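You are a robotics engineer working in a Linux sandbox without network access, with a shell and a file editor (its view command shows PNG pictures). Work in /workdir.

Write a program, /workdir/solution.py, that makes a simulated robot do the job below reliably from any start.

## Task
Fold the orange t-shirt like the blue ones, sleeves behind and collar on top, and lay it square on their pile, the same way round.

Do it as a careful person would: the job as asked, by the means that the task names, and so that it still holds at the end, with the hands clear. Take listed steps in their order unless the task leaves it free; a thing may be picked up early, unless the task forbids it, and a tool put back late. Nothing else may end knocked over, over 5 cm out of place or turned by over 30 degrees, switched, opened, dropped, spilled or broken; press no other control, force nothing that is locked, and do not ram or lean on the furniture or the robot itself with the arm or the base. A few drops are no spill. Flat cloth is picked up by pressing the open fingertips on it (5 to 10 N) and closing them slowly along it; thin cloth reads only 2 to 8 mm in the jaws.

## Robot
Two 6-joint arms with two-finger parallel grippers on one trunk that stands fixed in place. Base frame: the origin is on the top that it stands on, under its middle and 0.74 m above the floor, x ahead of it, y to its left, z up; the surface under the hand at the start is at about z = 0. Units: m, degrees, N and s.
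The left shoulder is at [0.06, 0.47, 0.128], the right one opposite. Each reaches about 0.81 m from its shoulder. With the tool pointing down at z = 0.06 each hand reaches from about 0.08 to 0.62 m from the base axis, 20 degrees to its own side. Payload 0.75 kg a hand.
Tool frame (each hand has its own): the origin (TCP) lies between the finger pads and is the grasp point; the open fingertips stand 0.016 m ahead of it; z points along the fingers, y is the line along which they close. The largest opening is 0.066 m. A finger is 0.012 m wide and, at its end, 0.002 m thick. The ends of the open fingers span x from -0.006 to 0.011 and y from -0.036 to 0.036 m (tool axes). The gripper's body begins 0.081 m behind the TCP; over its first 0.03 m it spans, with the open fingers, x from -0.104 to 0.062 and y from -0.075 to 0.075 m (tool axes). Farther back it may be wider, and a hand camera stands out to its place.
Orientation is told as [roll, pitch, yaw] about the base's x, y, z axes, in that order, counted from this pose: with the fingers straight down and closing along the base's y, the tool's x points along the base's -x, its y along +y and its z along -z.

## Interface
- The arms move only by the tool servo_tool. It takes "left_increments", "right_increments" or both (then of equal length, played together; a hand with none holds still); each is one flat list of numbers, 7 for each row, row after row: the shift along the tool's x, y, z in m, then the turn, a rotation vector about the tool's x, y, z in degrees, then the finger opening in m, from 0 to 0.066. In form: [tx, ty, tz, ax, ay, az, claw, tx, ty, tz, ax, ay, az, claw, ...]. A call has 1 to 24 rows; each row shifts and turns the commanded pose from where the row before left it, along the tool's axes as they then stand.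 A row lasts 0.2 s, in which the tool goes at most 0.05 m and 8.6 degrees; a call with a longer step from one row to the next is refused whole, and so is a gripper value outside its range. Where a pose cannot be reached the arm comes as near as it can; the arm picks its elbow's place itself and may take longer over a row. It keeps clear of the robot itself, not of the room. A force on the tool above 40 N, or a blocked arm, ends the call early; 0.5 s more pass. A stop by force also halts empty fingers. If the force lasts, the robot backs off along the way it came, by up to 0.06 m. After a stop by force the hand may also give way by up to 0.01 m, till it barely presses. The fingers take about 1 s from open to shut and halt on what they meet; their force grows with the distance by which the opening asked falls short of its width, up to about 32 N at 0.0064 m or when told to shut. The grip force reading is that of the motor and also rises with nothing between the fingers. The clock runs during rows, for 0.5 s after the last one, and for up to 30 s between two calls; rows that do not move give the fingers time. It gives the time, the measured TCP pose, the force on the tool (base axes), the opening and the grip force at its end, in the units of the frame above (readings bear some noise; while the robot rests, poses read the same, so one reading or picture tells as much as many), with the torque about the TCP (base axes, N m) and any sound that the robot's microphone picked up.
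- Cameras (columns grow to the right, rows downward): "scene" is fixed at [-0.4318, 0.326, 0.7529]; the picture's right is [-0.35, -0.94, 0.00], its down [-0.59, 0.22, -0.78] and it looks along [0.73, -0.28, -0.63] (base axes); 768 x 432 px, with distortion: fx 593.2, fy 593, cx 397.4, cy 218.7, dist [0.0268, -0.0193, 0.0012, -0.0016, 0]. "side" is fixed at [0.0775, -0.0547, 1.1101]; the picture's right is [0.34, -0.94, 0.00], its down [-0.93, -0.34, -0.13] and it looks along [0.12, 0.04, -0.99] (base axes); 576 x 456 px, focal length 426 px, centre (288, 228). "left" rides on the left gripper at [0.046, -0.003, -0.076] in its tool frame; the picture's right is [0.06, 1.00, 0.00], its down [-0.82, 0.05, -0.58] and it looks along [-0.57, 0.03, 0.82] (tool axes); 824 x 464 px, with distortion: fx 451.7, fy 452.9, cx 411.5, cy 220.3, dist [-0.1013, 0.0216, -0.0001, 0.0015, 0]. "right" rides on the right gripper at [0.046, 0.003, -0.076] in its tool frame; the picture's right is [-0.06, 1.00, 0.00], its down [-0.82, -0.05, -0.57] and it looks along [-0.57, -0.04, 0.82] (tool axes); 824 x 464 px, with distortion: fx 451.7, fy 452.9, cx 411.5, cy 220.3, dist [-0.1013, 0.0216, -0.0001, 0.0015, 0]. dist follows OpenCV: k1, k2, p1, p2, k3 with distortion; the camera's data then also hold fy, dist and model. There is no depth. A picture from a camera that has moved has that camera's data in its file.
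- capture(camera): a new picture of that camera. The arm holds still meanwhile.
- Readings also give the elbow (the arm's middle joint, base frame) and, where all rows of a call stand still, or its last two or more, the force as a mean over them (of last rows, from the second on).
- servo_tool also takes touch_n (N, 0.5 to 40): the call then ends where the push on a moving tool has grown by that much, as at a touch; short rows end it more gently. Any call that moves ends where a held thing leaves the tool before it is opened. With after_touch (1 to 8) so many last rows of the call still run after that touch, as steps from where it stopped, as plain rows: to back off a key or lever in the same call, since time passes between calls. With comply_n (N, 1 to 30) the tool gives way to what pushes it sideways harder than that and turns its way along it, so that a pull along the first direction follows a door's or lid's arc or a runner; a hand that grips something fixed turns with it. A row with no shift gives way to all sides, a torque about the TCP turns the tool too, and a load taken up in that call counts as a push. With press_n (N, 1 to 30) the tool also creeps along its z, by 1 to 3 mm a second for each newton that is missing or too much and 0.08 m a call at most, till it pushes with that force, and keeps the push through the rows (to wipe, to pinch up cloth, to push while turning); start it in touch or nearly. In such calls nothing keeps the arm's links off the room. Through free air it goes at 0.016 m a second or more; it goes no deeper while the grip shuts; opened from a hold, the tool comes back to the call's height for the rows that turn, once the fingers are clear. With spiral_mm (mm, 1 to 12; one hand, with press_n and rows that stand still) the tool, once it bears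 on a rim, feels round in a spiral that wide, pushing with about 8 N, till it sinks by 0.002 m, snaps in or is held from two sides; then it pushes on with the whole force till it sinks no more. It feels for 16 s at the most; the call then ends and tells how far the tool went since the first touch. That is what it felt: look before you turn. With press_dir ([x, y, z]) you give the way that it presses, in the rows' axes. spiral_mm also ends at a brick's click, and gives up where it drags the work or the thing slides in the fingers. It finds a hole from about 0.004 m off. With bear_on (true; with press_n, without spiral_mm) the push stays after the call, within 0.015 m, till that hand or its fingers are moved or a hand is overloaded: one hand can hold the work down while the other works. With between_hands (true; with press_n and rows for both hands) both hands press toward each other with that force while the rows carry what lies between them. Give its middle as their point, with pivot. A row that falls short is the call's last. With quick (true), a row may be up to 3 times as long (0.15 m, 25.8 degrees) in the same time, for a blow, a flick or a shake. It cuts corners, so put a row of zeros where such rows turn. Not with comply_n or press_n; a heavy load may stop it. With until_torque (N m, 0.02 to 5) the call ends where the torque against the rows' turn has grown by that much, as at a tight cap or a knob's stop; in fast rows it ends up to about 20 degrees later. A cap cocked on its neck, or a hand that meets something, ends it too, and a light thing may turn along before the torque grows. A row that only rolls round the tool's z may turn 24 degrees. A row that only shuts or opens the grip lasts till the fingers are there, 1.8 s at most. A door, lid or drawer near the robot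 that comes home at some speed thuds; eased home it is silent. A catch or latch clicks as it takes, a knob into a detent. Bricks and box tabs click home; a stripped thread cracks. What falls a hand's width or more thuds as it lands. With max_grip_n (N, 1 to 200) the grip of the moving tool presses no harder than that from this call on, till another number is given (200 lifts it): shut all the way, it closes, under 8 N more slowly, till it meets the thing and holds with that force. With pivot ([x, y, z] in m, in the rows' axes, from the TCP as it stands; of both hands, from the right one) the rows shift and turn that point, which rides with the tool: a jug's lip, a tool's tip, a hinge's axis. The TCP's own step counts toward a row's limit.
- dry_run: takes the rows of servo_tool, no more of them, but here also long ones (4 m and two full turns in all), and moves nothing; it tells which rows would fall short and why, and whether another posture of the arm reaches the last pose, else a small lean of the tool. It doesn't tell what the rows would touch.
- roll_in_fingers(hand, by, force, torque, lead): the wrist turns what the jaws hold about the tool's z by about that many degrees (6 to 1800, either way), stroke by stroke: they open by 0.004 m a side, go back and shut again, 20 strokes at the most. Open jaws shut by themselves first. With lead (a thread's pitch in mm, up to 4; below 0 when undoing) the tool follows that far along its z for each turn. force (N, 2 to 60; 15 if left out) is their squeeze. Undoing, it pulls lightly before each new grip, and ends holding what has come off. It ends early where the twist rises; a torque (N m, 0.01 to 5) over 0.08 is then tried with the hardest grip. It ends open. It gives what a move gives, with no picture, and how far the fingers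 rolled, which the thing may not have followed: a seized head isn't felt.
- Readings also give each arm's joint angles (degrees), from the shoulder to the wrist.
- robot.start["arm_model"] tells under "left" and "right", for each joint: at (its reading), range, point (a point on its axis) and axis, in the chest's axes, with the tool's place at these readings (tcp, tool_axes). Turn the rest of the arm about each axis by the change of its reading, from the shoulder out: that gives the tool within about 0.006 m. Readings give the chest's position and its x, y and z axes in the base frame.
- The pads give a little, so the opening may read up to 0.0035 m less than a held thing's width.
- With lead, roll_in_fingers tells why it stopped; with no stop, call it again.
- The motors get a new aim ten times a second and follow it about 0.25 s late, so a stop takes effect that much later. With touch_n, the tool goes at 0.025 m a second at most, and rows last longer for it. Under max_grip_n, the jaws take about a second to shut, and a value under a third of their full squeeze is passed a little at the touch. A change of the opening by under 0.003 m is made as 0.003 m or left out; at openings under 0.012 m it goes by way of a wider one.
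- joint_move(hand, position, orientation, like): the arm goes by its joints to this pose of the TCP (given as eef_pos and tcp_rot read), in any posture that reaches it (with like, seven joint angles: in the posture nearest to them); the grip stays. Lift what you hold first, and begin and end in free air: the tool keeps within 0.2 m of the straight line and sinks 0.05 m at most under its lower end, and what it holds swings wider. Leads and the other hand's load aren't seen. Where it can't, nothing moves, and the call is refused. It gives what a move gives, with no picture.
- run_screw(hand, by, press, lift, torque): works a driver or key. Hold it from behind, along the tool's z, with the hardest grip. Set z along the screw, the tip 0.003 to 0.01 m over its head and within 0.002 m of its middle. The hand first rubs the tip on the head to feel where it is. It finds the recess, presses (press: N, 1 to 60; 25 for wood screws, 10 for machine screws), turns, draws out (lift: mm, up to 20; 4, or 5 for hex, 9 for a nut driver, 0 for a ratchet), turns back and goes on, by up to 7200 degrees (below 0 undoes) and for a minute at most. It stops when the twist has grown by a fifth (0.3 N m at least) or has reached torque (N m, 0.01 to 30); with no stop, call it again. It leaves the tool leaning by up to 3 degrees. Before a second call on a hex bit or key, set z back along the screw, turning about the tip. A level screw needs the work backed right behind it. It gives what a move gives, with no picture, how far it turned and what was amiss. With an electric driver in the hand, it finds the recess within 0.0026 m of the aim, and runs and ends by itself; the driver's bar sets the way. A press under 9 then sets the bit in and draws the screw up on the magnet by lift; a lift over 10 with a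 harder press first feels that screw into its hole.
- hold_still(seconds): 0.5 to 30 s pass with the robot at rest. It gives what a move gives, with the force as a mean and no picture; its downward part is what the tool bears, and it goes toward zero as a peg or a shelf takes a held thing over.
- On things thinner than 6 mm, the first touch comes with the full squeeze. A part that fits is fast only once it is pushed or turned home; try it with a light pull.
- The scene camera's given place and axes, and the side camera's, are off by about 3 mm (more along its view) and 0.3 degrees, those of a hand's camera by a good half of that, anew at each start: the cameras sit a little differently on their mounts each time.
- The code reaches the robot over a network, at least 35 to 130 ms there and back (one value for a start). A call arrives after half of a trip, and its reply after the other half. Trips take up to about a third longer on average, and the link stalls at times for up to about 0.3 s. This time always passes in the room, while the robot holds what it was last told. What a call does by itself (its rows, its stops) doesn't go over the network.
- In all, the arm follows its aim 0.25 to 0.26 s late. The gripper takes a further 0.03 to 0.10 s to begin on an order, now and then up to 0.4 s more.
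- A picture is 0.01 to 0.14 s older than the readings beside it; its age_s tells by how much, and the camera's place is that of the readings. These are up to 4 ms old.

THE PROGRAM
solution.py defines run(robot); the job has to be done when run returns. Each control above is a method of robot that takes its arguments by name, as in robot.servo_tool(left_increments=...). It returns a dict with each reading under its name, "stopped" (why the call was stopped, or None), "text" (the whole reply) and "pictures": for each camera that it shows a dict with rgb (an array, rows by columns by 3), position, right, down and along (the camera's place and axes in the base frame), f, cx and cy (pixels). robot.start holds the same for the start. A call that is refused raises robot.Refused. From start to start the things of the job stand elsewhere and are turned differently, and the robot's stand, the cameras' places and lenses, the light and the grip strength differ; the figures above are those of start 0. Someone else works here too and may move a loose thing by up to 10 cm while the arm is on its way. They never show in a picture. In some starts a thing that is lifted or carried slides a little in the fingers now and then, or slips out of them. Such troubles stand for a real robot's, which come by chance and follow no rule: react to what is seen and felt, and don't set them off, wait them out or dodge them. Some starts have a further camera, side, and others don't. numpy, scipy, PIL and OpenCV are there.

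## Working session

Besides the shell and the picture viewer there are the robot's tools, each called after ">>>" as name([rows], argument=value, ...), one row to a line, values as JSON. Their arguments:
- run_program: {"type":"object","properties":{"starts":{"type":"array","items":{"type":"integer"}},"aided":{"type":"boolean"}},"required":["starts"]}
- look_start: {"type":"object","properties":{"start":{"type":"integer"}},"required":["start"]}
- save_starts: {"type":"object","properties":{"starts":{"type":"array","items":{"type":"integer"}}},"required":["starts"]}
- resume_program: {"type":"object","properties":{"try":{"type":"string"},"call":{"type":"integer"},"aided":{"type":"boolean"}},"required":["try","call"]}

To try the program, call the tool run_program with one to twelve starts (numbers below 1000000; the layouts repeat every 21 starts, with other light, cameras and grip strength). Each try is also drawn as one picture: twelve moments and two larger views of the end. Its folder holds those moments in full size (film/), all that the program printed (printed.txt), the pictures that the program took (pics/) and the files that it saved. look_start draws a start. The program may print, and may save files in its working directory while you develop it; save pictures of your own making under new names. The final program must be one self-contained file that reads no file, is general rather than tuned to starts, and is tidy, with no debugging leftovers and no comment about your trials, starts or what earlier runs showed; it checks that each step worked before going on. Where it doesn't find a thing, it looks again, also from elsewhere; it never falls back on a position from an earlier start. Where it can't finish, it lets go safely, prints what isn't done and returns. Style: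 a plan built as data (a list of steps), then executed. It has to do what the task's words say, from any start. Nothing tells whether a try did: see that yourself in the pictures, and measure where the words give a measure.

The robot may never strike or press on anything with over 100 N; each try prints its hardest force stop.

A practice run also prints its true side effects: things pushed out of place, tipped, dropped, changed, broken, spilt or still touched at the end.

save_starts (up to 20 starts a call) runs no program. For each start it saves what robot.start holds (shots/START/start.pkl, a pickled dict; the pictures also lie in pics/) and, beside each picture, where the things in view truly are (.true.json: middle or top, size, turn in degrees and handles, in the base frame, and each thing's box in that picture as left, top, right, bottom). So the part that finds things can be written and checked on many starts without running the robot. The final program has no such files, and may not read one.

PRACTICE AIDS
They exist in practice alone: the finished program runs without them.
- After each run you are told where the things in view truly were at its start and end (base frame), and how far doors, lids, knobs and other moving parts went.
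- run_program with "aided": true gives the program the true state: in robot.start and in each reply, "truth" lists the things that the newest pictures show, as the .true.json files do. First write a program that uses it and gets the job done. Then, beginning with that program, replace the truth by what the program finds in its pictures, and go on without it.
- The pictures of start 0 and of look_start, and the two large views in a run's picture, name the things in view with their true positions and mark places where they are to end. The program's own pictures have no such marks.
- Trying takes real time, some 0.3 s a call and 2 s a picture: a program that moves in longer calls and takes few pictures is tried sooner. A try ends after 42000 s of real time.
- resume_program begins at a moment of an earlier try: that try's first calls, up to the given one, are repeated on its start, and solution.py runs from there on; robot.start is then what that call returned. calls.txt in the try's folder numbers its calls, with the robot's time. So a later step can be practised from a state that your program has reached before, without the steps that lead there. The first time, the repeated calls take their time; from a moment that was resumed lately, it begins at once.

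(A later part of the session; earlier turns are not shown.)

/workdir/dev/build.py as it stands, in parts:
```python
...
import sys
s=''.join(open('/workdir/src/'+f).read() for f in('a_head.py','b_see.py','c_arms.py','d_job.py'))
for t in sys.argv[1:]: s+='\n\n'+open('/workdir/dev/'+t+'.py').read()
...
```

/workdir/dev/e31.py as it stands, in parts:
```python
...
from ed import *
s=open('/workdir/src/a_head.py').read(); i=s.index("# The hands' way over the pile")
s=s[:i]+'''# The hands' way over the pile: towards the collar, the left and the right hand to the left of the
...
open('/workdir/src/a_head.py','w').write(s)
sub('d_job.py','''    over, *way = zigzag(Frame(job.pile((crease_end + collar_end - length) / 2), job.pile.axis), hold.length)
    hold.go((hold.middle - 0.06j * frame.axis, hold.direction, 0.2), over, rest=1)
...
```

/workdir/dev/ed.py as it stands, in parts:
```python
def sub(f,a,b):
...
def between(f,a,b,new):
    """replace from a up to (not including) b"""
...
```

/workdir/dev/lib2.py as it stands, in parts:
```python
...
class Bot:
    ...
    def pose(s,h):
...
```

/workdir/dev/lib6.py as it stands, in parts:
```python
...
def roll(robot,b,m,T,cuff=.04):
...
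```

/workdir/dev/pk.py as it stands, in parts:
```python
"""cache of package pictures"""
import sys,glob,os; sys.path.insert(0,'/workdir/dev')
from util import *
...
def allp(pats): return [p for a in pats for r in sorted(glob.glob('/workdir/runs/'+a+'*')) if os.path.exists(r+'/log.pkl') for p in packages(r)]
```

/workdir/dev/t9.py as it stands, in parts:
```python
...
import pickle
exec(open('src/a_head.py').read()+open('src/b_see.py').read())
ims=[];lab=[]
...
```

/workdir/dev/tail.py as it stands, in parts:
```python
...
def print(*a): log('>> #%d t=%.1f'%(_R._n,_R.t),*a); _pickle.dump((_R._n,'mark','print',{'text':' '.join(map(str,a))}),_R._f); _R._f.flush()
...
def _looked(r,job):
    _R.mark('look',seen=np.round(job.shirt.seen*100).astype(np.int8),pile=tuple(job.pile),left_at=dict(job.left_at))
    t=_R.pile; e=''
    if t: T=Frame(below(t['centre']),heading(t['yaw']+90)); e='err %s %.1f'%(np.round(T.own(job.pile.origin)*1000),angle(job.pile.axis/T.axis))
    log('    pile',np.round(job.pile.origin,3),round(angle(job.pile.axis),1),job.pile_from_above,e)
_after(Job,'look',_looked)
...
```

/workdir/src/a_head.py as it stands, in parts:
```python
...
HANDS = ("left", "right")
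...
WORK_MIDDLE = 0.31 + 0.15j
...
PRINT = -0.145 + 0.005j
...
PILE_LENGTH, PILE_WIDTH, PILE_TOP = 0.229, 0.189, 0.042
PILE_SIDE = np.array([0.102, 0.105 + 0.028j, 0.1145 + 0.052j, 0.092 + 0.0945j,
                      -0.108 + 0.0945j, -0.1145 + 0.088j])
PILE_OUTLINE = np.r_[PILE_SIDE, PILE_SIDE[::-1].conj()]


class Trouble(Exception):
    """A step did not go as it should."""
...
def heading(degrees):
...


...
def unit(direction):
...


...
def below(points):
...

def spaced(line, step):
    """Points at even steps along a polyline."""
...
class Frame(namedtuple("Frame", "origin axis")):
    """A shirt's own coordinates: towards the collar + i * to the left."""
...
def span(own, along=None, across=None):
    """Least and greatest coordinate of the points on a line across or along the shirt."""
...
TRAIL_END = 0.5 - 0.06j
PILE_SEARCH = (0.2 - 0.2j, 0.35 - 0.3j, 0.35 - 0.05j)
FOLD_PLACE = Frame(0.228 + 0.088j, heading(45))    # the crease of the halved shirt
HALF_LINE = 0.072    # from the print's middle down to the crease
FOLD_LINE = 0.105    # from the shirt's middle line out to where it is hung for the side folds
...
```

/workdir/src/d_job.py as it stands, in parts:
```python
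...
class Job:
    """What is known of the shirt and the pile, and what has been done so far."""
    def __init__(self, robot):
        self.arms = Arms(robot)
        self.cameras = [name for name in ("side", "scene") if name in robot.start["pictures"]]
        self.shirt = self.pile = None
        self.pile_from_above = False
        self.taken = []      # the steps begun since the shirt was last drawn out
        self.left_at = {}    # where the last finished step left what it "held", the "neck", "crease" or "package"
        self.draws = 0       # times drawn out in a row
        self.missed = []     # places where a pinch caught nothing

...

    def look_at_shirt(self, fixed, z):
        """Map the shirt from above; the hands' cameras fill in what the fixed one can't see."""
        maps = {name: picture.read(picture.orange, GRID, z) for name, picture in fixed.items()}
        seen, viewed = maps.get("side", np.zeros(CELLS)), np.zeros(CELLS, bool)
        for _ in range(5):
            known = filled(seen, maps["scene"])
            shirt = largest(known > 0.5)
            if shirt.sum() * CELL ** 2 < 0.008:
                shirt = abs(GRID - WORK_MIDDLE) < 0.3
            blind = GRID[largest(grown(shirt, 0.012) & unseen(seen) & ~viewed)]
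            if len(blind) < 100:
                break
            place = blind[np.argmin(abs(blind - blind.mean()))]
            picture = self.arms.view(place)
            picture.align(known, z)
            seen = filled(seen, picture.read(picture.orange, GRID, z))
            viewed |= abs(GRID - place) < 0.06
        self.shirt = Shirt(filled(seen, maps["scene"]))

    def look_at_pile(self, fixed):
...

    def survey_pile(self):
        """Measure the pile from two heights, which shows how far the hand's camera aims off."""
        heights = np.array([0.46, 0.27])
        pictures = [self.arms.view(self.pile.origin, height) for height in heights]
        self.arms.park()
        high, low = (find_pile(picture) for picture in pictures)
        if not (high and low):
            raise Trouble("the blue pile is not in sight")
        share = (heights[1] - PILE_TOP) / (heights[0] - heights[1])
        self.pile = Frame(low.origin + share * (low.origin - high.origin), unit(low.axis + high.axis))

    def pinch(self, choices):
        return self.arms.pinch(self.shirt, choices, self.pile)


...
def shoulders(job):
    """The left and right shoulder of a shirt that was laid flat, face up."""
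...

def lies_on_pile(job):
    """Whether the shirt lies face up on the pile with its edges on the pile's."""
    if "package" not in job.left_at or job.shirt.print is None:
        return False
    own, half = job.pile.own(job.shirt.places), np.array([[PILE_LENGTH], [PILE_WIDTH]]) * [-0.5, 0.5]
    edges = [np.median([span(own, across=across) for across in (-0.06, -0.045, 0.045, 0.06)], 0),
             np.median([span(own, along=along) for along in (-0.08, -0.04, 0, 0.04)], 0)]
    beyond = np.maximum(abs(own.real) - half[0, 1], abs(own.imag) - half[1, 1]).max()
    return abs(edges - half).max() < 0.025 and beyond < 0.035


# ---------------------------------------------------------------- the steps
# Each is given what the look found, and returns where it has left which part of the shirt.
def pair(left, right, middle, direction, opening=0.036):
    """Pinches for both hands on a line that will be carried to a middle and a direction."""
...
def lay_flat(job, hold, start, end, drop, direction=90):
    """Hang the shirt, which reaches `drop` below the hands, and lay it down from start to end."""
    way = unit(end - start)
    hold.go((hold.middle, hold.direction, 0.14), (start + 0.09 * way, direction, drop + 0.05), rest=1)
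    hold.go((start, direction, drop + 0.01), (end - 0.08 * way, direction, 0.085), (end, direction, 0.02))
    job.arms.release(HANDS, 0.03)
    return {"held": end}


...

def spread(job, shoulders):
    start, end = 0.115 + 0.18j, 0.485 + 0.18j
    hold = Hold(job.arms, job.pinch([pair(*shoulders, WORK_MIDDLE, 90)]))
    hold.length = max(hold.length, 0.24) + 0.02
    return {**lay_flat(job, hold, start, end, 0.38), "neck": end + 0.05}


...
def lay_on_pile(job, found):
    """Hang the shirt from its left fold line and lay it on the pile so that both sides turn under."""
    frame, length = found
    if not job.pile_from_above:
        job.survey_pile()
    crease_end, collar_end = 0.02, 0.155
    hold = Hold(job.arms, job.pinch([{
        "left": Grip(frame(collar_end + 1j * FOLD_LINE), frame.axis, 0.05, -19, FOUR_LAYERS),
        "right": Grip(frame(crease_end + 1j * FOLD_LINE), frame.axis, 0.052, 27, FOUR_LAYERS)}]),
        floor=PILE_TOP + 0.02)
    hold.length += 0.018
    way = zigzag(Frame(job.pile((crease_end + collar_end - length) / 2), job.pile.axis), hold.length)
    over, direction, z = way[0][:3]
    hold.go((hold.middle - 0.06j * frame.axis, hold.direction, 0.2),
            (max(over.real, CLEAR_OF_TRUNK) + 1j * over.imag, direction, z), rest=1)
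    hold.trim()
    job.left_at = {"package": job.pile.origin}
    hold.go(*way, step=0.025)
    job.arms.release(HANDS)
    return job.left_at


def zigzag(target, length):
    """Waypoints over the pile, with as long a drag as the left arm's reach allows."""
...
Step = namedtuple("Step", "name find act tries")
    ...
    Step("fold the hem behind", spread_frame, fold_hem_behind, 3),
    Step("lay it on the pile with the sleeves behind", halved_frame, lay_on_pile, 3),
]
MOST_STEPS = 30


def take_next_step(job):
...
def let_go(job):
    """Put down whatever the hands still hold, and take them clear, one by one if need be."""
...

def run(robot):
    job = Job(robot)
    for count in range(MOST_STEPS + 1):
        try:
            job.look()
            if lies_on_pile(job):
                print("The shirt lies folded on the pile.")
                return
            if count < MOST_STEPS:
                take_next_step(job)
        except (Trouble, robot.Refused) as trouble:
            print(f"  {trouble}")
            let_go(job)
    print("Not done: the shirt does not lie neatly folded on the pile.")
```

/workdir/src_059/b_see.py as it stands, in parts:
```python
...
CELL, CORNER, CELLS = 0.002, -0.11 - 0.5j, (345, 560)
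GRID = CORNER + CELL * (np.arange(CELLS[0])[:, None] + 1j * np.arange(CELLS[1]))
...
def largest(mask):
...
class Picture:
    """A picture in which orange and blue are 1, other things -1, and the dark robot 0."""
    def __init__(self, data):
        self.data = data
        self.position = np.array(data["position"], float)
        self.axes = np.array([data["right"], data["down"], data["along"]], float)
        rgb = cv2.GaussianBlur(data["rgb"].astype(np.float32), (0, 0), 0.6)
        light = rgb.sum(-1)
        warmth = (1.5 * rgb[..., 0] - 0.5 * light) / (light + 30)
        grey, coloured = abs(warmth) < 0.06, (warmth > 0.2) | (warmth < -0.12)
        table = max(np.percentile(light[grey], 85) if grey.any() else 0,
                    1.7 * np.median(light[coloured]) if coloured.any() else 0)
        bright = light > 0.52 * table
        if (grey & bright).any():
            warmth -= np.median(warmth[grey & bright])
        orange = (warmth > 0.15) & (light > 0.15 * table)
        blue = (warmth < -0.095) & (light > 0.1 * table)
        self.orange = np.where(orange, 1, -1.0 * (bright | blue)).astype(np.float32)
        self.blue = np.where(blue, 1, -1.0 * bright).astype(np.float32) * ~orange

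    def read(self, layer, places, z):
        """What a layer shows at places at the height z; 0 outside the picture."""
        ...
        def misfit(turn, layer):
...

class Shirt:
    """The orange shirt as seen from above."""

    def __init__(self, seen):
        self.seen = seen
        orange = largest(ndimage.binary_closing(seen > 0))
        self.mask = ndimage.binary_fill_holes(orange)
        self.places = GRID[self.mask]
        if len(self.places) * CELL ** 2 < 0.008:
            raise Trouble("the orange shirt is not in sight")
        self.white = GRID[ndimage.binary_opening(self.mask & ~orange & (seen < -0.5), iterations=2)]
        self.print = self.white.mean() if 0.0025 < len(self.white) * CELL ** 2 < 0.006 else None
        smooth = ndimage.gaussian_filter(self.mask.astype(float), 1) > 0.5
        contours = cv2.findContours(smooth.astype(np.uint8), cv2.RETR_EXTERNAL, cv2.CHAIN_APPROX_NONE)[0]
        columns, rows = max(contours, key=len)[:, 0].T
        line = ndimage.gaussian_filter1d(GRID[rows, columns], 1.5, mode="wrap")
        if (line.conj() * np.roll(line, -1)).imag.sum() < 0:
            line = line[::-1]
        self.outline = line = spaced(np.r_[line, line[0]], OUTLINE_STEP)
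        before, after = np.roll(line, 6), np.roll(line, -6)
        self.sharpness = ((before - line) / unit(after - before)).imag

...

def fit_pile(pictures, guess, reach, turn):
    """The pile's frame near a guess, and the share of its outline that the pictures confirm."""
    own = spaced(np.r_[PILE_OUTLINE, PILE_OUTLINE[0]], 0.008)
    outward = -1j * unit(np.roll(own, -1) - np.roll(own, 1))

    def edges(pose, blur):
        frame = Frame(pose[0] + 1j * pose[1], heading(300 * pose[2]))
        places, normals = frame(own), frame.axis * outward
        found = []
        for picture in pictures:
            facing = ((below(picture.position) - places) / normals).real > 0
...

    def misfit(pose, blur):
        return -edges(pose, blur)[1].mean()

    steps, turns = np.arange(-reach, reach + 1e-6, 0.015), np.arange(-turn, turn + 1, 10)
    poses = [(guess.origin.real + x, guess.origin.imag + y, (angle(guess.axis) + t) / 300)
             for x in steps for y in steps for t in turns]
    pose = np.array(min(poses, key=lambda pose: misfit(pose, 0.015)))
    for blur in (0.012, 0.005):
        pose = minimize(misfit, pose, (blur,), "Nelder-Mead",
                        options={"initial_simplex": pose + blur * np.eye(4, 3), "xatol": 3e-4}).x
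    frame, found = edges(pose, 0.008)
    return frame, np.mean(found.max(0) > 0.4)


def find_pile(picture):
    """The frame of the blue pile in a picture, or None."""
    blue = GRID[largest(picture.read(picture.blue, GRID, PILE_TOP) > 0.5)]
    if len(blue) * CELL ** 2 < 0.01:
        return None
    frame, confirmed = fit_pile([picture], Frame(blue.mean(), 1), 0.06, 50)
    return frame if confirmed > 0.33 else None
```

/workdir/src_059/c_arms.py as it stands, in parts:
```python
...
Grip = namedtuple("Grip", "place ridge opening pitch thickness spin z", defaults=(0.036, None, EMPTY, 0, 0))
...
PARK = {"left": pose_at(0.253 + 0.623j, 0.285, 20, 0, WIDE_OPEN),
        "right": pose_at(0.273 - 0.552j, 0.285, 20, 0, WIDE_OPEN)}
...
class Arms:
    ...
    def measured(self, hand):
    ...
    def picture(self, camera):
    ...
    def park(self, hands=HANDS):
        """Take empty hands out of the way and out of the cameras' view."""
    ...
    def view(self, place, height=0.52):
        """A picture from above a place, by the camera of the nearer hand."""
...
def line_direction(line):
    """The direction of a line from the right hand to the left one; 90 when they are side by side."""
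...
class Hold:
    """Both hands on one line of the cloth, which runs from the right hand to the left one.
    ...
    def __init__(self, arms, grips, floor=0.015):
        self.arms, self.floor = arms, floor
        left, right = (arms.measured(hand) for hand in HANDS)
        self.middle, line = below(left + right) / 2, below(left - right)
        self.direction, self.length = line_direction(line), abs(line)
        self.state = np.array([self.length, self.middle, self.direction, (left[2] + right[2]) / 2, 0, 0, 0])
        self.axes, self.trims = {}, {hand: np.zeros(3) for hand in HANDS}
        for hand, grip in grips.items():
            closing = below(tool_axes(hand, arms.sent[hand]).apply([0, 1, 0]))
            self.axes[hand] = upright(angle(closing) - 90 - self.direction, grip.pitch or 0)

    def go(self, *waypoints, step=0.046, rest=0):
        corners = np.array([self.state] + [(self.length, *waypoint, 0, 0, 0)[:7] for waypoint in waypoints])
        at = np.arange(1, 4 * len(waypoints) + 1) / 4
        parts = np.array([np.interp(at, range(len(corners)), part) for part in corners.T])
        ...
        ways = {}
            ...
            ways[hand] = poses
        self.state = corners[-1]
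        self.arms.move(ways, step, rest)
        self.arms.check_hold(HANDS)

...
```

View /workdir/view/b.png

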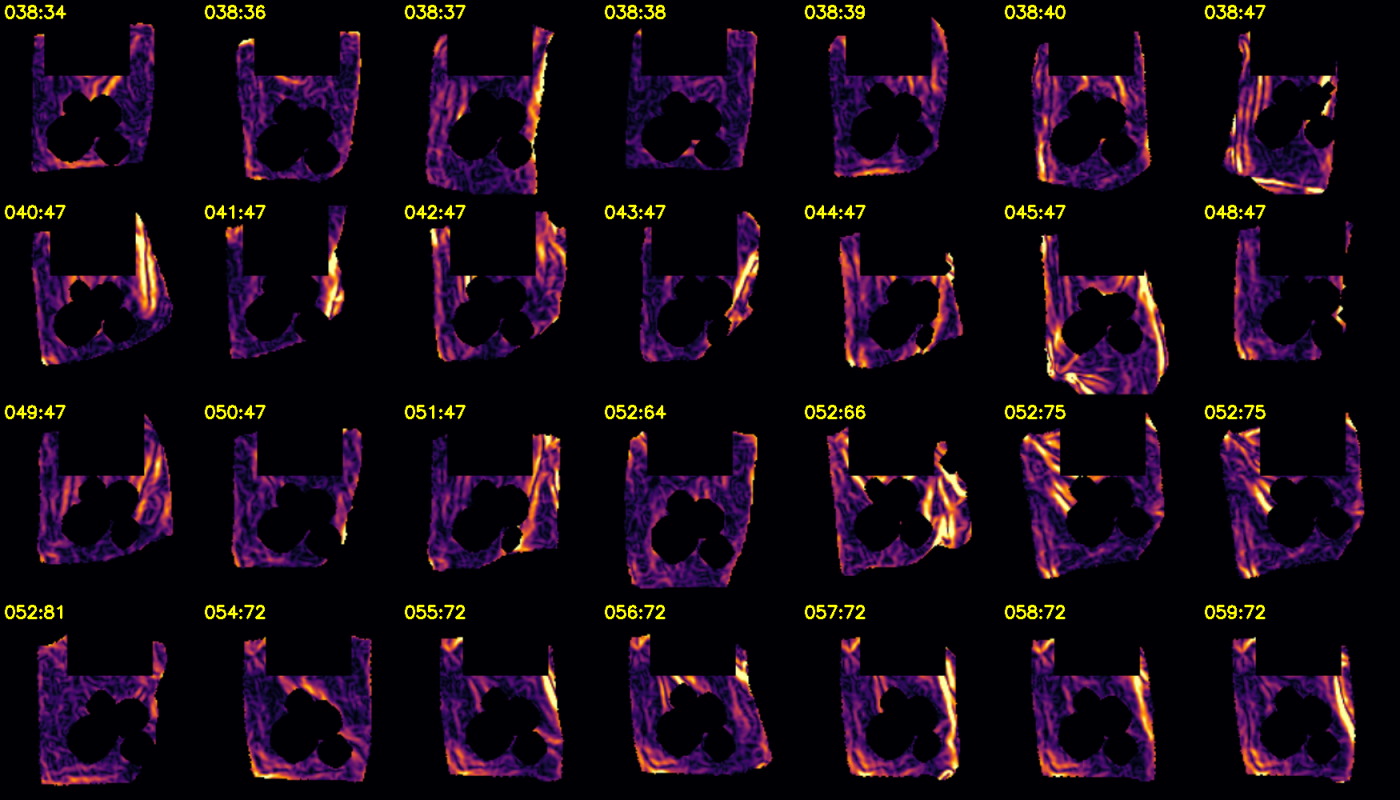

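```bash
cd /workdir && cat > dev/e32.py <<'E'
import sys; sys.path.insert(0,'/workdir/dev')
from ed import *
sub('a_head.py','''PILE_OUTLINE = np.r_[PILE_SIDE, PILE_SIDE[::-1].conj()]
''','''PILE_OUTLINE = np.r_[PILE_SIDE, PILE_SIDE[::-1].conj(), PILE_SIDE[0]]
PACKAGE_TOP = PILE_TOP + 0.012    # where the outline of the orange shirt lies when it is on the pile
PRINT_AREA = 0.0041
''')
sub('b_see.py','own = spaced(np.r_[PILE_OUTLINE, PILE_OUTLINE[0]], 0.008)','own = spaced(PILE_OUTLINE, 0.008)')
sub('b_see.py','''        self.blue = np.where(blue, 1, -1.0 * bright).astype(np.float32) * ~orange
''','''        self.blue = np.where(blue, 1, -1.0 * bright).astype(np.float32) * ~orange
        self.shade = np.log(data["rgb"][..., 0] + 5.0)
''')
sub('b_see.py','''class Shirt:
''','''def area(cells):
    return np.count_nonzero(cells) * CELL ** 2


def cloth_and_print(seen):
    """The cells of a map that belong to the orange shirt, and those of its white print."""
    orange = largest(ndimage.binary_closing(seen > 0))
    cloth = ndimage.binary_fill_holes(orange)
    return cloth, ndimage.binary_opening(cloth & ~orange & (seen < -0.5), iterations=2)


class Shirt:
''')
between('b_see.py','''        orange = largest(ndimage.binary_closing(seen > 0))
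        self.mask''','''        smooth = ndimage''','''        self.mask, white = cloth_and_print(seen)
        if area(self.mask) < 0.008:
            raise Trouble("the orange shirt is not in sight")
        self.places, self.white = GRID[self.mask], GRID[white]
        self.print = self.white.mean() if 0.6 < area(white) / PRINT_AREA < 1.45 else None
''')
sub('b_see.py','''    blue = GRID[largest(picture.read(picture.blue, GRID, PILE_TOP) > 0.5)]
    if len(blue) * CELL ** 2 < 0.01:
        return None
    frame, confirmed = fit_pile([picture], Frame(blue.mean(), 1), 0.06, 50)
    return frame if confirmed > 0.33 else None
''','''    blue = largest(picture.read(picture.blue, GRID, PILE_TOP) > 0.5)
    if area(blue) < 0.01:
        return None
    frame, confirmed = fit_pile(picture, Frame(GRID[blue].mean(), 1), 0.06, 50)
    return frame if confirmed > 0.33 else None


class Package:
    """The shirt on the pile: how far off it lies, and its faults, each as a share of what is allowed."""

    def __init__(self, picture, pile):
        steps = np.arange(-0.2, 0.2, CELL)
        own = steps[:, None] + 1j * steps
        orange, blue, shade = (picture.read(layer, pile(own), PACKAGE_TOP)
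                               for layer in (picture.orange, picture.blue, picture.shade))
        cloth, white = cloth_and_print(orange)
        self.offset, self.faults = 0, {"does not lie face up on the pile": np.inf}
        if area(white) < PRINT_AREA / 2:
            return
        places, middle = own[cloth], own[white].mean() - 1j * PRINT.imag
        size = np.array([PILE_LENGTH, PILE_WIDTH])
        ends = np.median([span(places, across=across) for across in (-0.06, -0.045, 0.045, 0.06)], 0)
        sides = np.median([span(places, along=along) for along in (-0.08, -0.04, 0, 0.04)], 0)
        edges = np.array([ends, sides]) - size[:, None] * [-0.5, 0.5]
        beyond = np.maximum(abs(own.real) - size[0] / 2, abs(own.imag) - size[1] / 2)
        collar = (own.real > 0.035) & (abs((own - middle).imag) < 0.06)
        plain = ndimage.binary_erosion(orange > 0.9, iterations=4) & cloth & ~collar
        self.offset = edges[0].mean() + 1j * edges[1, 1]
        self.faults = {
            "has an edge off the pile's": abs(edges).max() / 0.022,
            "differs from the pile in size": abs([np.ptp(places.real), np.ptp(places.imag)] - size).max() / 0.024,
            "sticks out": beyond[cloth].max() / 0.017,
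            "is not square": abs(PILE_OUTLINE[:, None] - places).min(1).max() / 0.036,
            "has its collar off the middle": abs(middle.imag - sides.mean()) / 0.02,
            "has a fold across its print": (1 - area(white) / PRINT_AREA) / 0.11,
            "is not smooth": np.percentile(ndimage.gaussian_gradient_magnitude(shade, 1.2)[plain], 95) / 0.068,
            "lies beside the pile": area((blue > 0.5) & (beyond > 0.025)) / 0.002}
''')
between('b_see.py','def fit_pile(','    def misfit(pose, blur):','''def fit_pile(picture, guess, reach, turn):
    """The pile's frame near a guess, and the share of its outline that the picture confirms."""
    own = spaced(PILE_OUTLINE, 0.008)
    outward = -1j * unit(np.roll(own, -1) - np.roll(own, 1))

    def edges(pose, blur):
        frame = Frame(pose[0] + 1j * pose[1], heading(300 * pose[2]))
        places, normals = frame(own), frame.axis * outward
        facing = ((below(picture.position) - places) / normals).real > 0
        depths = blur * np.array([[-1.5], [-0.9], [-0.3], [0.3], [0.9], [1.5]])
        blue = picture.read(picture.blue, places + depths * normals, np.where(facing, 0.006, PILE_TOP - 0.004))
        return frame, (blue[:3].mean(0) - blue[3:].mean(0)) / 2

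''')
sub('b_see.py','np.mean(found.max(0) > 0.4)','np.mean(found > 0.4)')

between('d_job.py','        self.shirt = self.pile = None','    def look_at_shirt','''        self.shirt = self.pile = self.package = None
        self.pile_in_view = None    # the pile in a hand's picture, where the side camera doesn't show it
        self.pile_from_above = False
        self.taken = []      # the steps begun since the last fresh beginning
        self.left_at = {}    # where the last finished step left what it "held", the "neck", "crease" or "package"
        self.draws = 0       # times drawn out in a row
        self.missed = []     # places where a pinch caught nothing
        self.offsets = []    # how far off the aim on the pile has turned out to be, for each laying

    def look(self):
        self.package = None
        self.arms.park()
        fixed = {name: self.arms.picture(name) for name in self.cameras}
        if "package" in self.left_at:
            self.look_at_shirt(fixed, PACKAGE_TOP)
            self.look_at_package(fixed)
        else:
            self.look_at_shirt(fixed, 0.005)
            self.look_at_pile(fixed)
        self.arms.park()

''')
sub('d_job.py','            if shirt.sum() * CELL ** 2 < 0.008:','            if area(shirt) < 0.008:')
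between('d_job.py','    def survey_pile(self):','    def pinch(self','''    def look_at_package(self, fixed):
        """Compare the shirt with the pile from where the pile was measured."""
        if self.pile_from_above:
            self.package = Package(fixed["side"], self.pile)
        else:
            self.package = Package(self.arms.view(self.pile.origin, SURVEY_HEIGHTS[0]), self.pile_in_view)

    def survey_pile(self):
        """Measure the pile from two heights, which shows how far the hand's camera aims off."""
        pictures = [self.arms.view(self.pile.origin, height) for height in SURVEY_HEIGHTS]
        self.arms.park()
        high, low = (find_pile(picture) for picture in pictures)
        if not (high and low):
            raise Trouble("the blue pile is not in sight")
        share = (SURVEY_HEIGHTS[1] - PILE_TOP) / (SURVEY_HEIGHTS[0] - SURVEY_HEIGHTS[1])
        self.pile = Frame(low.origin + share * (low.origin - high.origin), unit(low.axis + high.axis))
        self.pile_in_view = high

''')
E
python3 dev/e32.py; grep -n "CELL \*\* 2" src/*.py
```

```text
src/b_see.py:107:    return np.count_nonzero(cells) * CELL ** 2
src/d_job.py:118:    if len(shirt.white) * CELL ** 2 > 0.0006:
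src/d_job.py:144:    return frame, (left, right), np.sum(abs(job.shirt.white - frame(PRINT)) < 0.08) * CELL ** 2 > 0.0006
src/d_job.py:252:    if len(on_pile) * CELL ** 2 > 0.004:
```

```bash
cd /workdir && cat > dev/e33.py <<'E'
import sys; sys.path.insert(0,'/workdir/dev')
from ed import *
sub('a_head.py','''PILE_SEARCH = (0.2 - 0.2j, 0.35 - 0.3j, 0.35 - 0.05j)
''','''PILE_SEARCH = (0.2 - 0.2j, 0.35 - 0.3j, 0.35 - 0.05j)
SURVEY_HEIGHTS = (0.46, 0.27)
''')
sub('d_job.py','''        self.offsets = []    # how far off the aim on the pile has turned out to be, for each laying
''','''        self.layings = 0     # times laid on the pile
        self.aim_off = 0     # how far off the aim on the pile has turned out to be
''')
sub('d_job.py','if len(shirt.white) * CELL ** 2 > 0.0006:','if area(shirt.white) > PRINT_AREA / 7:')
sub('d_job.py','np.sum(abs(job.shirt.white - frame(PRINT)) < 0.08) * CELL ** 2 > 0.0006','area(abs(job.shirt.white - frame(PRINT)) < 0.08) > PRINT_AREA / 7')
sub('d_job.py','if len(on_pile) * CELL ** 2 > 0.004:','if area(on_pile) > 0.004:')
between('d_job.py','def lies_on_pile(job):','# ---------------------------------------------------------------- the steps','''def package_shoulders(job):
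    """The left and right shoulder of a shirt that lies face up on the pile."""
    if not job.package or job.package.offset is None:
        return None
    own = job.pile.own(job.shirt.places)
    right, left = span(own, along=0.06) + [0.026, -0.026]
    both = [job.pile(span(own, across=across)[1] - 0.026 + 1j * across) for across in (left, right)]
    return both if 0.1 < left - right < 0.2 else None


''')
sub('b_see.py','self.offset, self.faults = 0, {','self.offset, self.faults = None, {')
sub('d_job.py','''def spread(job, shoulders):
    start, end = 0.115 + 0.18j, 0.485 + 0.18j
    hold = Hold(job.arms, job.pinch([pair(*shoulders, WORK_MIDDLE, 90)]))
    hold.length = max(hold.length, 0.24) + 0.02
    return {**lay_flat(job, hold, start, end, 0.38), "neck": end + 0.05}
''','''def lay_lengthwise(job, hold):
    start, end = 0.115 + 0.18j, 0.485 + 0.18j
    return {**lay_flat(job, hold, start, end, 0.38), "neck": end + 0.05}


def spread(job, shoulders):
    hold = Hold(job.arms, job.pinch([pair(*shoulders, WORK_MIDDLE, 90)]))
    hold.length = max(hold.length, 0.24) + 0.02
    return lay_lengthwise(job, hold)


def take_back(job, shoulders):
    """Lift a poorly laid shirt off the pile, so that it falls open, and learn from how far off it lay."""
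    grips = {hand: Grip(place, (shoulders[0] - shoulders[1]) * side, 0.032, 30, z=PILE_TOP + 0.015)
             for hand, place, side in zip(HANDS, shoulders, (-1, 1))}
    hold = Hold(job.arms, job.pinch([grips]))
    job.taken.clear()
    job.left_at = {}
    off = job.aim_off + 0.6 * job.package.offset
    job.aim_off = unit(off) * min(abs(off), 0.012)
    hold.length += 0.02
    hold.go((hold.middle, hold.direction, 0.14), (WORK_MIDDLE - 0.15j, 90, 0.36))
    return lay_lengthwise(job, hold)
''')
sub('d_job.py','''    hold.go((hold.middle, hold.direction, 0.14), (start + 0.09 * way, direction, drop + 0.05), rest=1)
''','''    hold.go((hold.middle, hold.direction, max(hold.height, 0.14)), (start + 0.09 * way, direction, drop + 0.05), rest=1)
''')
sub('c_arms.py','''        self.middle, line = below(left + right) / 2, below(left - right)
        self.direction, self.length = line_direction(line), abs(line)
        self.state = np.array([self.length, self.middle, self.direction, (left[2] + right[2]) / 2, 0, 0, 0])
''','''        self.middle, self.height, line = below(left + right) / 2, (left[2] + right[2]) / 2, below(left - right)
        self.direction, self.length = line_direction(line), abs(line)
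        self.state = np.array([self.length, self.middle, self.direction, self.height, 0, 0, 0])
''')
sub('c_arms.py','''        self.state = corners[-1]
''','''        self.state = corners[-1]
        self.middle, self.direction, self.height = waypoints[-1][:3]
''')
sub('d_job.py','''    way = zigzag(Frame(job.pile((crease_end + collar_end - length) / 2), job.pile.axis), hold.length)
''','''    way = zigzag(Frame(job.pile((crease_end + collar_end - length) / 2 - job.aim_off), job.pile.axis), hold.length)
''')
sub('d_job.py','''    job.left_at = {"package": job.pile.origin}
''','''    job.left_at, job.layings = {"package": job.pile.origin}, job.layings + 1
''')
sub('d_job.py','''halved_frame, lay_on_pile, 3),
]
MOST_STEPS = 30
''','''halved_frame, lay_on_pile, 3),
    Step("take it back off the pile", package_shoulders, take_back, 2),
]
MOST_STEPS, STEPS_TO_REDO = 40, 6
''')
s=open('/workdir/src/d_job.py').read(); i=s.index('def run(robot):')
open('/workdir/src/d_job.py','w').write(s[:i]+'''def is_to_stay(job, steps_left):
    """Whether the shirt on the pile is neat, or so nearly that one more laying is unlikely to better it."""
    worst = max(job.package.faults.values())
    return worst <= 1 + 0.06 * (job.layings - 1) or steps_left < STEPS_TO_REDO


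def faults(job):
    shares = job.package.faults if job.package else {"is not folded and on the pile": np.inf}
    return ", ".join(fault for fault, share in shares.items() if share > 1)


def run(robot):
    job = Job(robot)
    for steps_left in range(MOST_STEPS, -1, -1):
        try:
            job.look()
            if not steps_left or job.package and is_to_stay(job, steps_left):
                break
            if job.package:
                print(f"  the shirt {faults(job)}")
            take_next_step(job)
        except (Trouble, robot.Refused) as trouble:
            print(f"  {trouble}")
            let_go(job)
    print(f"Not done: the shirt {faults(job)}." if faults(job) else "The shirt lies folded on the pile.")
''')
E
python3 dev/e33.py
sed -i "s/^    log('    pile',np.round(job.pile.origin,3)/    if job.package: log('    FAULTS',job.package.offset and np.round(job.package.offset*1000),' '.join('%s %.2f'%(k.split()[-1][:6],v) for k,v in job.package.faults.items()))\n&/" dev/tail.py
python3 dev/build.py; cat dev/rs.py dev/short.py; cat > dev/t25.py <<'E'
from pk import *
sys.path.insert(0,'/workdir'); import solution as S
for p in allp(sys.argv[1:]):
    k=S.Package(S.Picture(p['pics']['side']),S.Frame(*p['pile']))
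    print('%-8s %.2f'%(p['label'],max(k.faults.values())),k.offset and np.round(k.offset*1000),' '.join('%s %.2f'%(k.split()[-1][:6],v) for k,v in k.faults.items()))
E
cd dev; python3 t25.py 038 04 05; cat ../runs/057_start72/calls.txt | tail -12
```

```text
RUN=int(_os.getcwd().split('/')[-1].split('_')[0]) if '_start' in _os.getcwd() else 0
RS=dict(steps=3,left_at={'held':.465+.195j},draws=0)
def _run(robot):
    job=Job(robot); job.cameras=['side','scene']; job.left_at=dict(RS['left_at']); job.draws=RS['draws']
    for h in HANDS: job.arms.sent[h]=PARK[h].copy()
    job.arms.astray.clear()
    if 'pile' in RS: job.pile=Frame(*RS['pile'])
    for k in range(RS['steps']+1):
        try:
            job.look()
            if 'package' in job.left_at: log('VERDICT',lies_on_pile(job)); break
            if k<RS['steps']: take_next_step(job)
        except (Trouble,robot.Refused) as t: print('  %s'%t); let_go(job)
MOST_STEPS = 11
_lies=lies_on_pile
def lies_on_pile(job):
    if 'package' in job.left_at: log('VERDICT',_lies(job))
    return False
038:34   0.94 (7+10j) pile's 0.70 size 0.04 out 0.56 square 0.94 middle 0.10 print 0.10 smooth 0.71 pile 0.00
038:36   0.81 (-6-0j) pile's 0.43 size 0.29 out 0.44 square 0.81 middle 0.13 print 0.12 smooth 0.66 pile 0.00
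038:37   2.32 (-13+15j) pile's 1.34 size 1.79 out 2.32 square 0.90 middle 0.63 print 0.07 smooth 0.90 pile 0.00
038:38   1.15 (4+18j) pile's 0.80 size 0.46 out 1.15 square 0.86 middle 0.11 print -0.40 smooth 0.48 pile 0.00
038:39   1.36 (6+9j) pile's 1.20 size 0.46 out 0.79 square 1.36 middle 0.28 print 0.27 smooth 0.76 pile 0.00
038:40   1.26 (-10+9j) pile's 0.89 size 0.71 out 1.26 square 0.79 middle 0.29 print -0.23 smooth 0.82 pile 0.00
038:47   2.63 (-6+8j) pile's 1.70 size 2.63 out 2.32 square 1.18 middle 0.84 print 1.57 smooth 1.08 pile 0.00
040:47   1.64 (17+3j) pile's 1.34 size 1.04 out 1.15 square 1.55 middle 0.34 print 1.64 smooth 1.16 pile 0.00
041:47   2.48 (35+15j) pile's 2.48 size 0.13 out 1.62 square 2.21 middle 0.56 print -0.20 smooth 1.08 pile 0.00
042:47   1.83 (23+7j) pile's 1.70 size 0.79 out 1.26 square 1.83 middle 0.04 print 0.68 smooth 0.89 pile 0.00
043:47   2.03 (24-4j) pile's 1.80 size 0.04 out 1.03 square 2.03 middle 0.38 print 0.71 smooth 1.05 pile 0.00
044:47   1.82 (8-8j) pile's 1.11 size 0.54 out 1.38 square 1.50 middle 0.38 print 1.82 smooth 0.89 pile 0.00
045:47   2.56 (-25-7j) pile's 1.25 size 1.46 out 2.56 square 1.11 middle 0.20 print 1.69 smooth 1.27 pile 0.00
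048:47   1.75 (19+6j) pile's 1.66 size 0.37 out 0.56 square 1.75 middle 1.14 print -0.38 smooth 0.70 pile 0.00
049:47   1.34 (14-1j) pile's 1.07 size 0.79 out 0.91 square 1.34 middle 0.04 print 0.76 smooth 0.76 pile 0.00
050:47   1.42 (7+8j) pile's 0.89 size 0.54 out 0.68 square 1.42 middle 0.79 print -0.29 smooth 0.60 pile 0.00
051:47   1.09 (8+13j) pile's 1.07 size 0.63 out 0.91 square 1.09 middle 0.11 print 1.07 smooth 0.92 pile 0.00
052:64   1.26 (-11+19j) pile's 0.84 size 0.88 out 1.26 square 1.11 middle 0.41 print 0.19 smooth 0.66 pile 0.00
052:66   1.50 (4+6j) pile's 1.11 size 1.29 out 1.50 square 1.10 middle 0.28 print 0.16 smooth 1.33 pile 0.00
052:75   1.62 (12+14j) pile's 0.61 size 1.29 out 1.62 square 1.11 middle 0.81 print 0.20 smooth 0.96 pile 0.00
052:75   1.62 (13+14j) pile's 0.61 size 1.29 out 1.62 square 1.09 middle 0.83 print 0.36 smooth 0.89 pile 0.00
052:81   1.18 (-12+3j) pile's 0.66 size 0.46 out 0.68 square 0.88 middle 1.18 print -0.72 smooth 0.64 pile 0.00
054:72   0.79 (-7-7j) pile's 0.57 size 0.38 out 0.79 square 0.54 middle 0.29 print -0.05 smooth 0.73 pile 0.00
055:72   1.02 (-11-3j) pile's 1.02 size 0.12 out 0.44 square 0.78 middle 0.54 print 0.10 smooth 0.87 pile 0.00
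056:72   1.13 (-7+11j) pile's 0.84 size 1.13 out 0.79 square 0.84 middle 0.09 print 0.37 smooth 0.87 pile 0.00
057:72   1.19 (-11-4j) pile's 0.98 size 0.12 out 0.32 square 0.74 middle 0.43 print 0.78 smooth 1.19 pile 0.00
058:72   1.07 (-12+8j) pile's 1.07 size 0.13 out 0.68 square 0.88 middle 0.46 print 0.16 smooth 0.94 pile 0.00
059:72   1.06 (-11+4j) pile's 0.93 size 0.04 out 0.56 square 0.81 middle 0.43 print 0.42 smooth 1.06 pile 0.00
134 181.7 s servo_tool
135 182.5 s servo_tool
136 186.4 s servo_tool
137 191.7 s servo_tool
138 191.7 s capture
139 192.7 s servo_tool
140 194.0 s servo_tool
141 196.6 s servo_tool
142 196.6 s capture
143 196.7 s capture
144 199.2 s servo_tool
145 199.2 s capture
```

```bash
cd /workdir && sed -i 's/1 + 0.06 \* (job.layings - 1)/1 + 0.05 * (job.layings - 1)/' src/d_job.py && cat > dev/rs.py <<'E'
RS=dict(steps=2,left_at={'package':.192-.201j},draws=0,pile=(.192-.201j,heading(-18)))
def _run(robot):
    job=Job(robot); job.cameras=['side','scene']; job.left_at=dict(RS['left_at']); job.draws=RS['draws']
    for h in HANDS: job.arms.sent[h]=PARK[h].copy()
    job.arms.astray.clear()
    if 'pile' in RS: job.pile=Frame(*RS['pile']); job.pile_from_above=True
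    for k in range(RS['steps']+1):
        try:
            job.look()
            if job.package and k: break
            if k<RS['steps']: take_next_step(job)
        except (Trouble,robot.Refused) as t: print('  %s'%t); let_go(job)
E
cat > dev/short.py <<'E'
MOST_STEPS, STEPS_TO_REDO = 16, 4
E
python3 dev/build.py tail && python3 dev/fake2.py | grep -E '>>|Error|Trace|FAULT' | head -20; python3 dev/build.py tail rs
```

```text
>> #5 t=1.3 draw the shirt out
>> #19 t=20.5 open it by its ends
>> #37 t=37.5 lay it across by a shoulder
>> #55 t=55.5 turn it over
>> #76 t=81.1 open it by hem and sleeve
>> #94 t=98.5 draw the shirt out
>> #108 t=116.9 draw the shirt out
>> #129 t=139.8 draw the shirt out
>> #150 t=162.7 draw the shirt out
>> #171 t=185.6 draw the shirt out
>> #192 t=208.5 draw the shirt out
>> #213 t=231.4 open it by its ends
>> #213 t=231.4   the place to pinch is out of reach
>> #213 t=231.4 draw the shirt out
>> #234 t=254.3 open it by its ends
>> #234 t=254.3   the place to pinch is out of reach
>> #234 t=254.3 draw the shirt out
>> #255 t=277.2 open it by its ends
>> #255 t=277.2   the place to pinch is out of reach
>> #255 t=277.2 draw the shirt out
```

>>> resume_program(try="057_start72", call=141, aided=true)

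```text
start 72: the program ran to its end; ended at 257 s after 47 calls; force stops 0; side effects: none; picture: runs/060_start72/film.png
truly, at the start (base frame, m): orange t-shirt middle [0.23, 0.156, 0.028], its own corners (two of the hem, then the upper outer ends) [[0.181, 0.14, 0.002], [0.218, 0.189, 0.002], [0.187, 0.22, 0.01], [0.224, 0.088, 0.001]], the middle of its top edge [0.292, 0.158, 0.016], 20% lying open; folded blue t-shirt middle [0.192, -0.201, 0.031], turned -108.0 degrees; folded blue t-shirt middle [0.19, -0.196, 0.01], turned -111.0 degrees
truly, at the end (base frame, m): orange t-shirt middle [0.345, 0.179, 0.006], its own corners (two of the hem, then the upper outer ends) [[0.115, 0.326, 0.002], [0.148, 0.028, 0.002], [0.437, 0.073, 0.001], [0.423, 0.395, 0.005]], the middle of its top edge [0.493, 0.182, 0.002], 87% lying open; shallow washing basket middle [0.48, 0.65, 0.03], turned -90.0 degrees; folded blue t-shirt middle [0.192, -0.201, 0.031], turned -108.0 degrees
```

```bash
cd /workdir; cut -c1-220 runs/060_start72/log.txt; cat dev/story2.py
```

```text
#2 t=196.6 real=251 look top 0.101 open 0.26
    FAULTS (-11-4j) pile's 0.98 size 0.12 out 0.32 square 0.74 middle 0.40 print 0.90 smooth 1.27 pile 0.00
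    pile (0.192-0.201j) -18.0 True err 0j 0.0
>> #2 t=196.6 take it back off the pile
    shift (-2+2j) agree 0.95
    shift 2j agree 0.88
#14 t=208.1 real=394 grips top 0.101 open 0.26
    press #14 t=208.1 left [ 0.278 -0.16   0.056] [ 34. -26. -33.] err [ 0.  2. 10.] F [1.3, -0.3, 7.9] op 0.0304 0.1
    press #14 t=208.1 right [ 0.233 -0.274  0.046] [29. 10. 17.] err [-2. -0.  7.] F [-1.8, -0.9, 10.1] op 0.0315 0.5
    hold #17 t=217.2 left [0.309 0.069 0.35 ] [ 23. -16. -30.] err [ -1.  -5. -10.] F [0.2, -0.3, -5.1] op 0.0032 5.0
    hold #17 t=217.2 right [ 0.313 -0.075  0.358] [25. 15. 28.] err [ 3. -1. -2.] F [-7.5, -8.7, -10.3] op 0.0046 5.7
#18 t=217.2 real=606 hang top 0.377 open 0.19
    hold #19 t=219.3 left [0.204 0.251 0.432] [ 25. -17. -31.] err [-1. -3.  2.] F [3.1, -5.5, 7.7] op 0.0032 3.8
    hold #19 t=219.3 right [0.206 0.107 0.429] [57.  7. 16.] err [ 1.  1. -1.] F [-3.4, -13.5, -11.0] op 0.0046 5.1
#20 t=219.3 real=638 hang top 0.452 open 0.13
    hold #21 t=222.9 left [0.476 0.255 0.02 ] [ 13. -27. -60.] err [-9.  1. -0.] F [-9.8, 2.3, 1.2] op 0.0032 5.2
    hold #21 t=222.9 right [0.479 0.098 0.017] [38. 17. 34.] err [-6. -7. -3.] F [-14.2, -14.3, 2.3] op 0.0046 5.1
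#22 t=222.9 real=691 hang top 0.039 open 0.72
#27 t=229.0 real=738 look top 0.039 open 0.75
    pile (0.192-0.205j) -18.5 True err (1-3j) -0.5
>> #27 t=229.0 spread it face up
    shift (-4-4j) agree 0.99
    shift (-2-4j) agree 0.96
#36 t=237.3 real=805 grips top 0.04 open 0.75
    press #36 t=237.3 left [0.449 0.297 0.003] [ -0.   0. -63.] err [-1.  3.  9.] F [-0.3, 1.2, 8.7] op 0.0347 0.1
    press #36 t=237.3 right [0.466 0.065 0.003] [28. 12. 22.] err [ 1. -1. 17.] F [-1.9, -1.2, 8.7] op 0.035 0.4
    hold #39 t=247.7 left [0.205 0.308 0.426] [ 14.   0. -45.] err [ 0. -2. -4.] F [2.6, 1.5, -6.6] op 0.0035 5.3
    hold #39 t=247.7 right [0.208 0.056 0.42 ] [47. -0.  8.] err [  3.   6. -10.] F [3.3, 9.7, 5.7] op 0.0035 32.9
#40 t=247.7 real=1021 hang top 0.445 open 0.18
    hold #41 t=251.3 left [0.473 0.311 0.021] [ -1.  -0. -70.] err [-12.   1.   1.] F [-9.9, 3.3, 1.5] op 0.0035 5.2
    hold #41 t=251.3 right [0.483 0.047 0.026] [24. -0. 26.] err [-2. -3.  6.] F [1.5, 1.3, 3.8] op 0.0035 33.0
#42 t=251.3 real=1081 hang top 0.045 open 0.84
#47 t=256.9 real=1112 look top 0.027 open 0.87
    pile (0.191-0.204j) -17.5 True err (-0-3j) 0.5
"""story2.py out.png size run-number start... : one row of looks a start"""
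from story import *
S=int(sys.argv[2]); rows=[story('/workdir/runs/%s_start%s'%(sys.argv[3],s),S) for s in sys.argv[4:]]
rows=[r[1:] for r in rows]; n=min(11,max(map(len,rows)))
mont(sum([r+[r[0]*0]*(-len(r)%n) for r in rows],[]),n,sys.argv[1])
```

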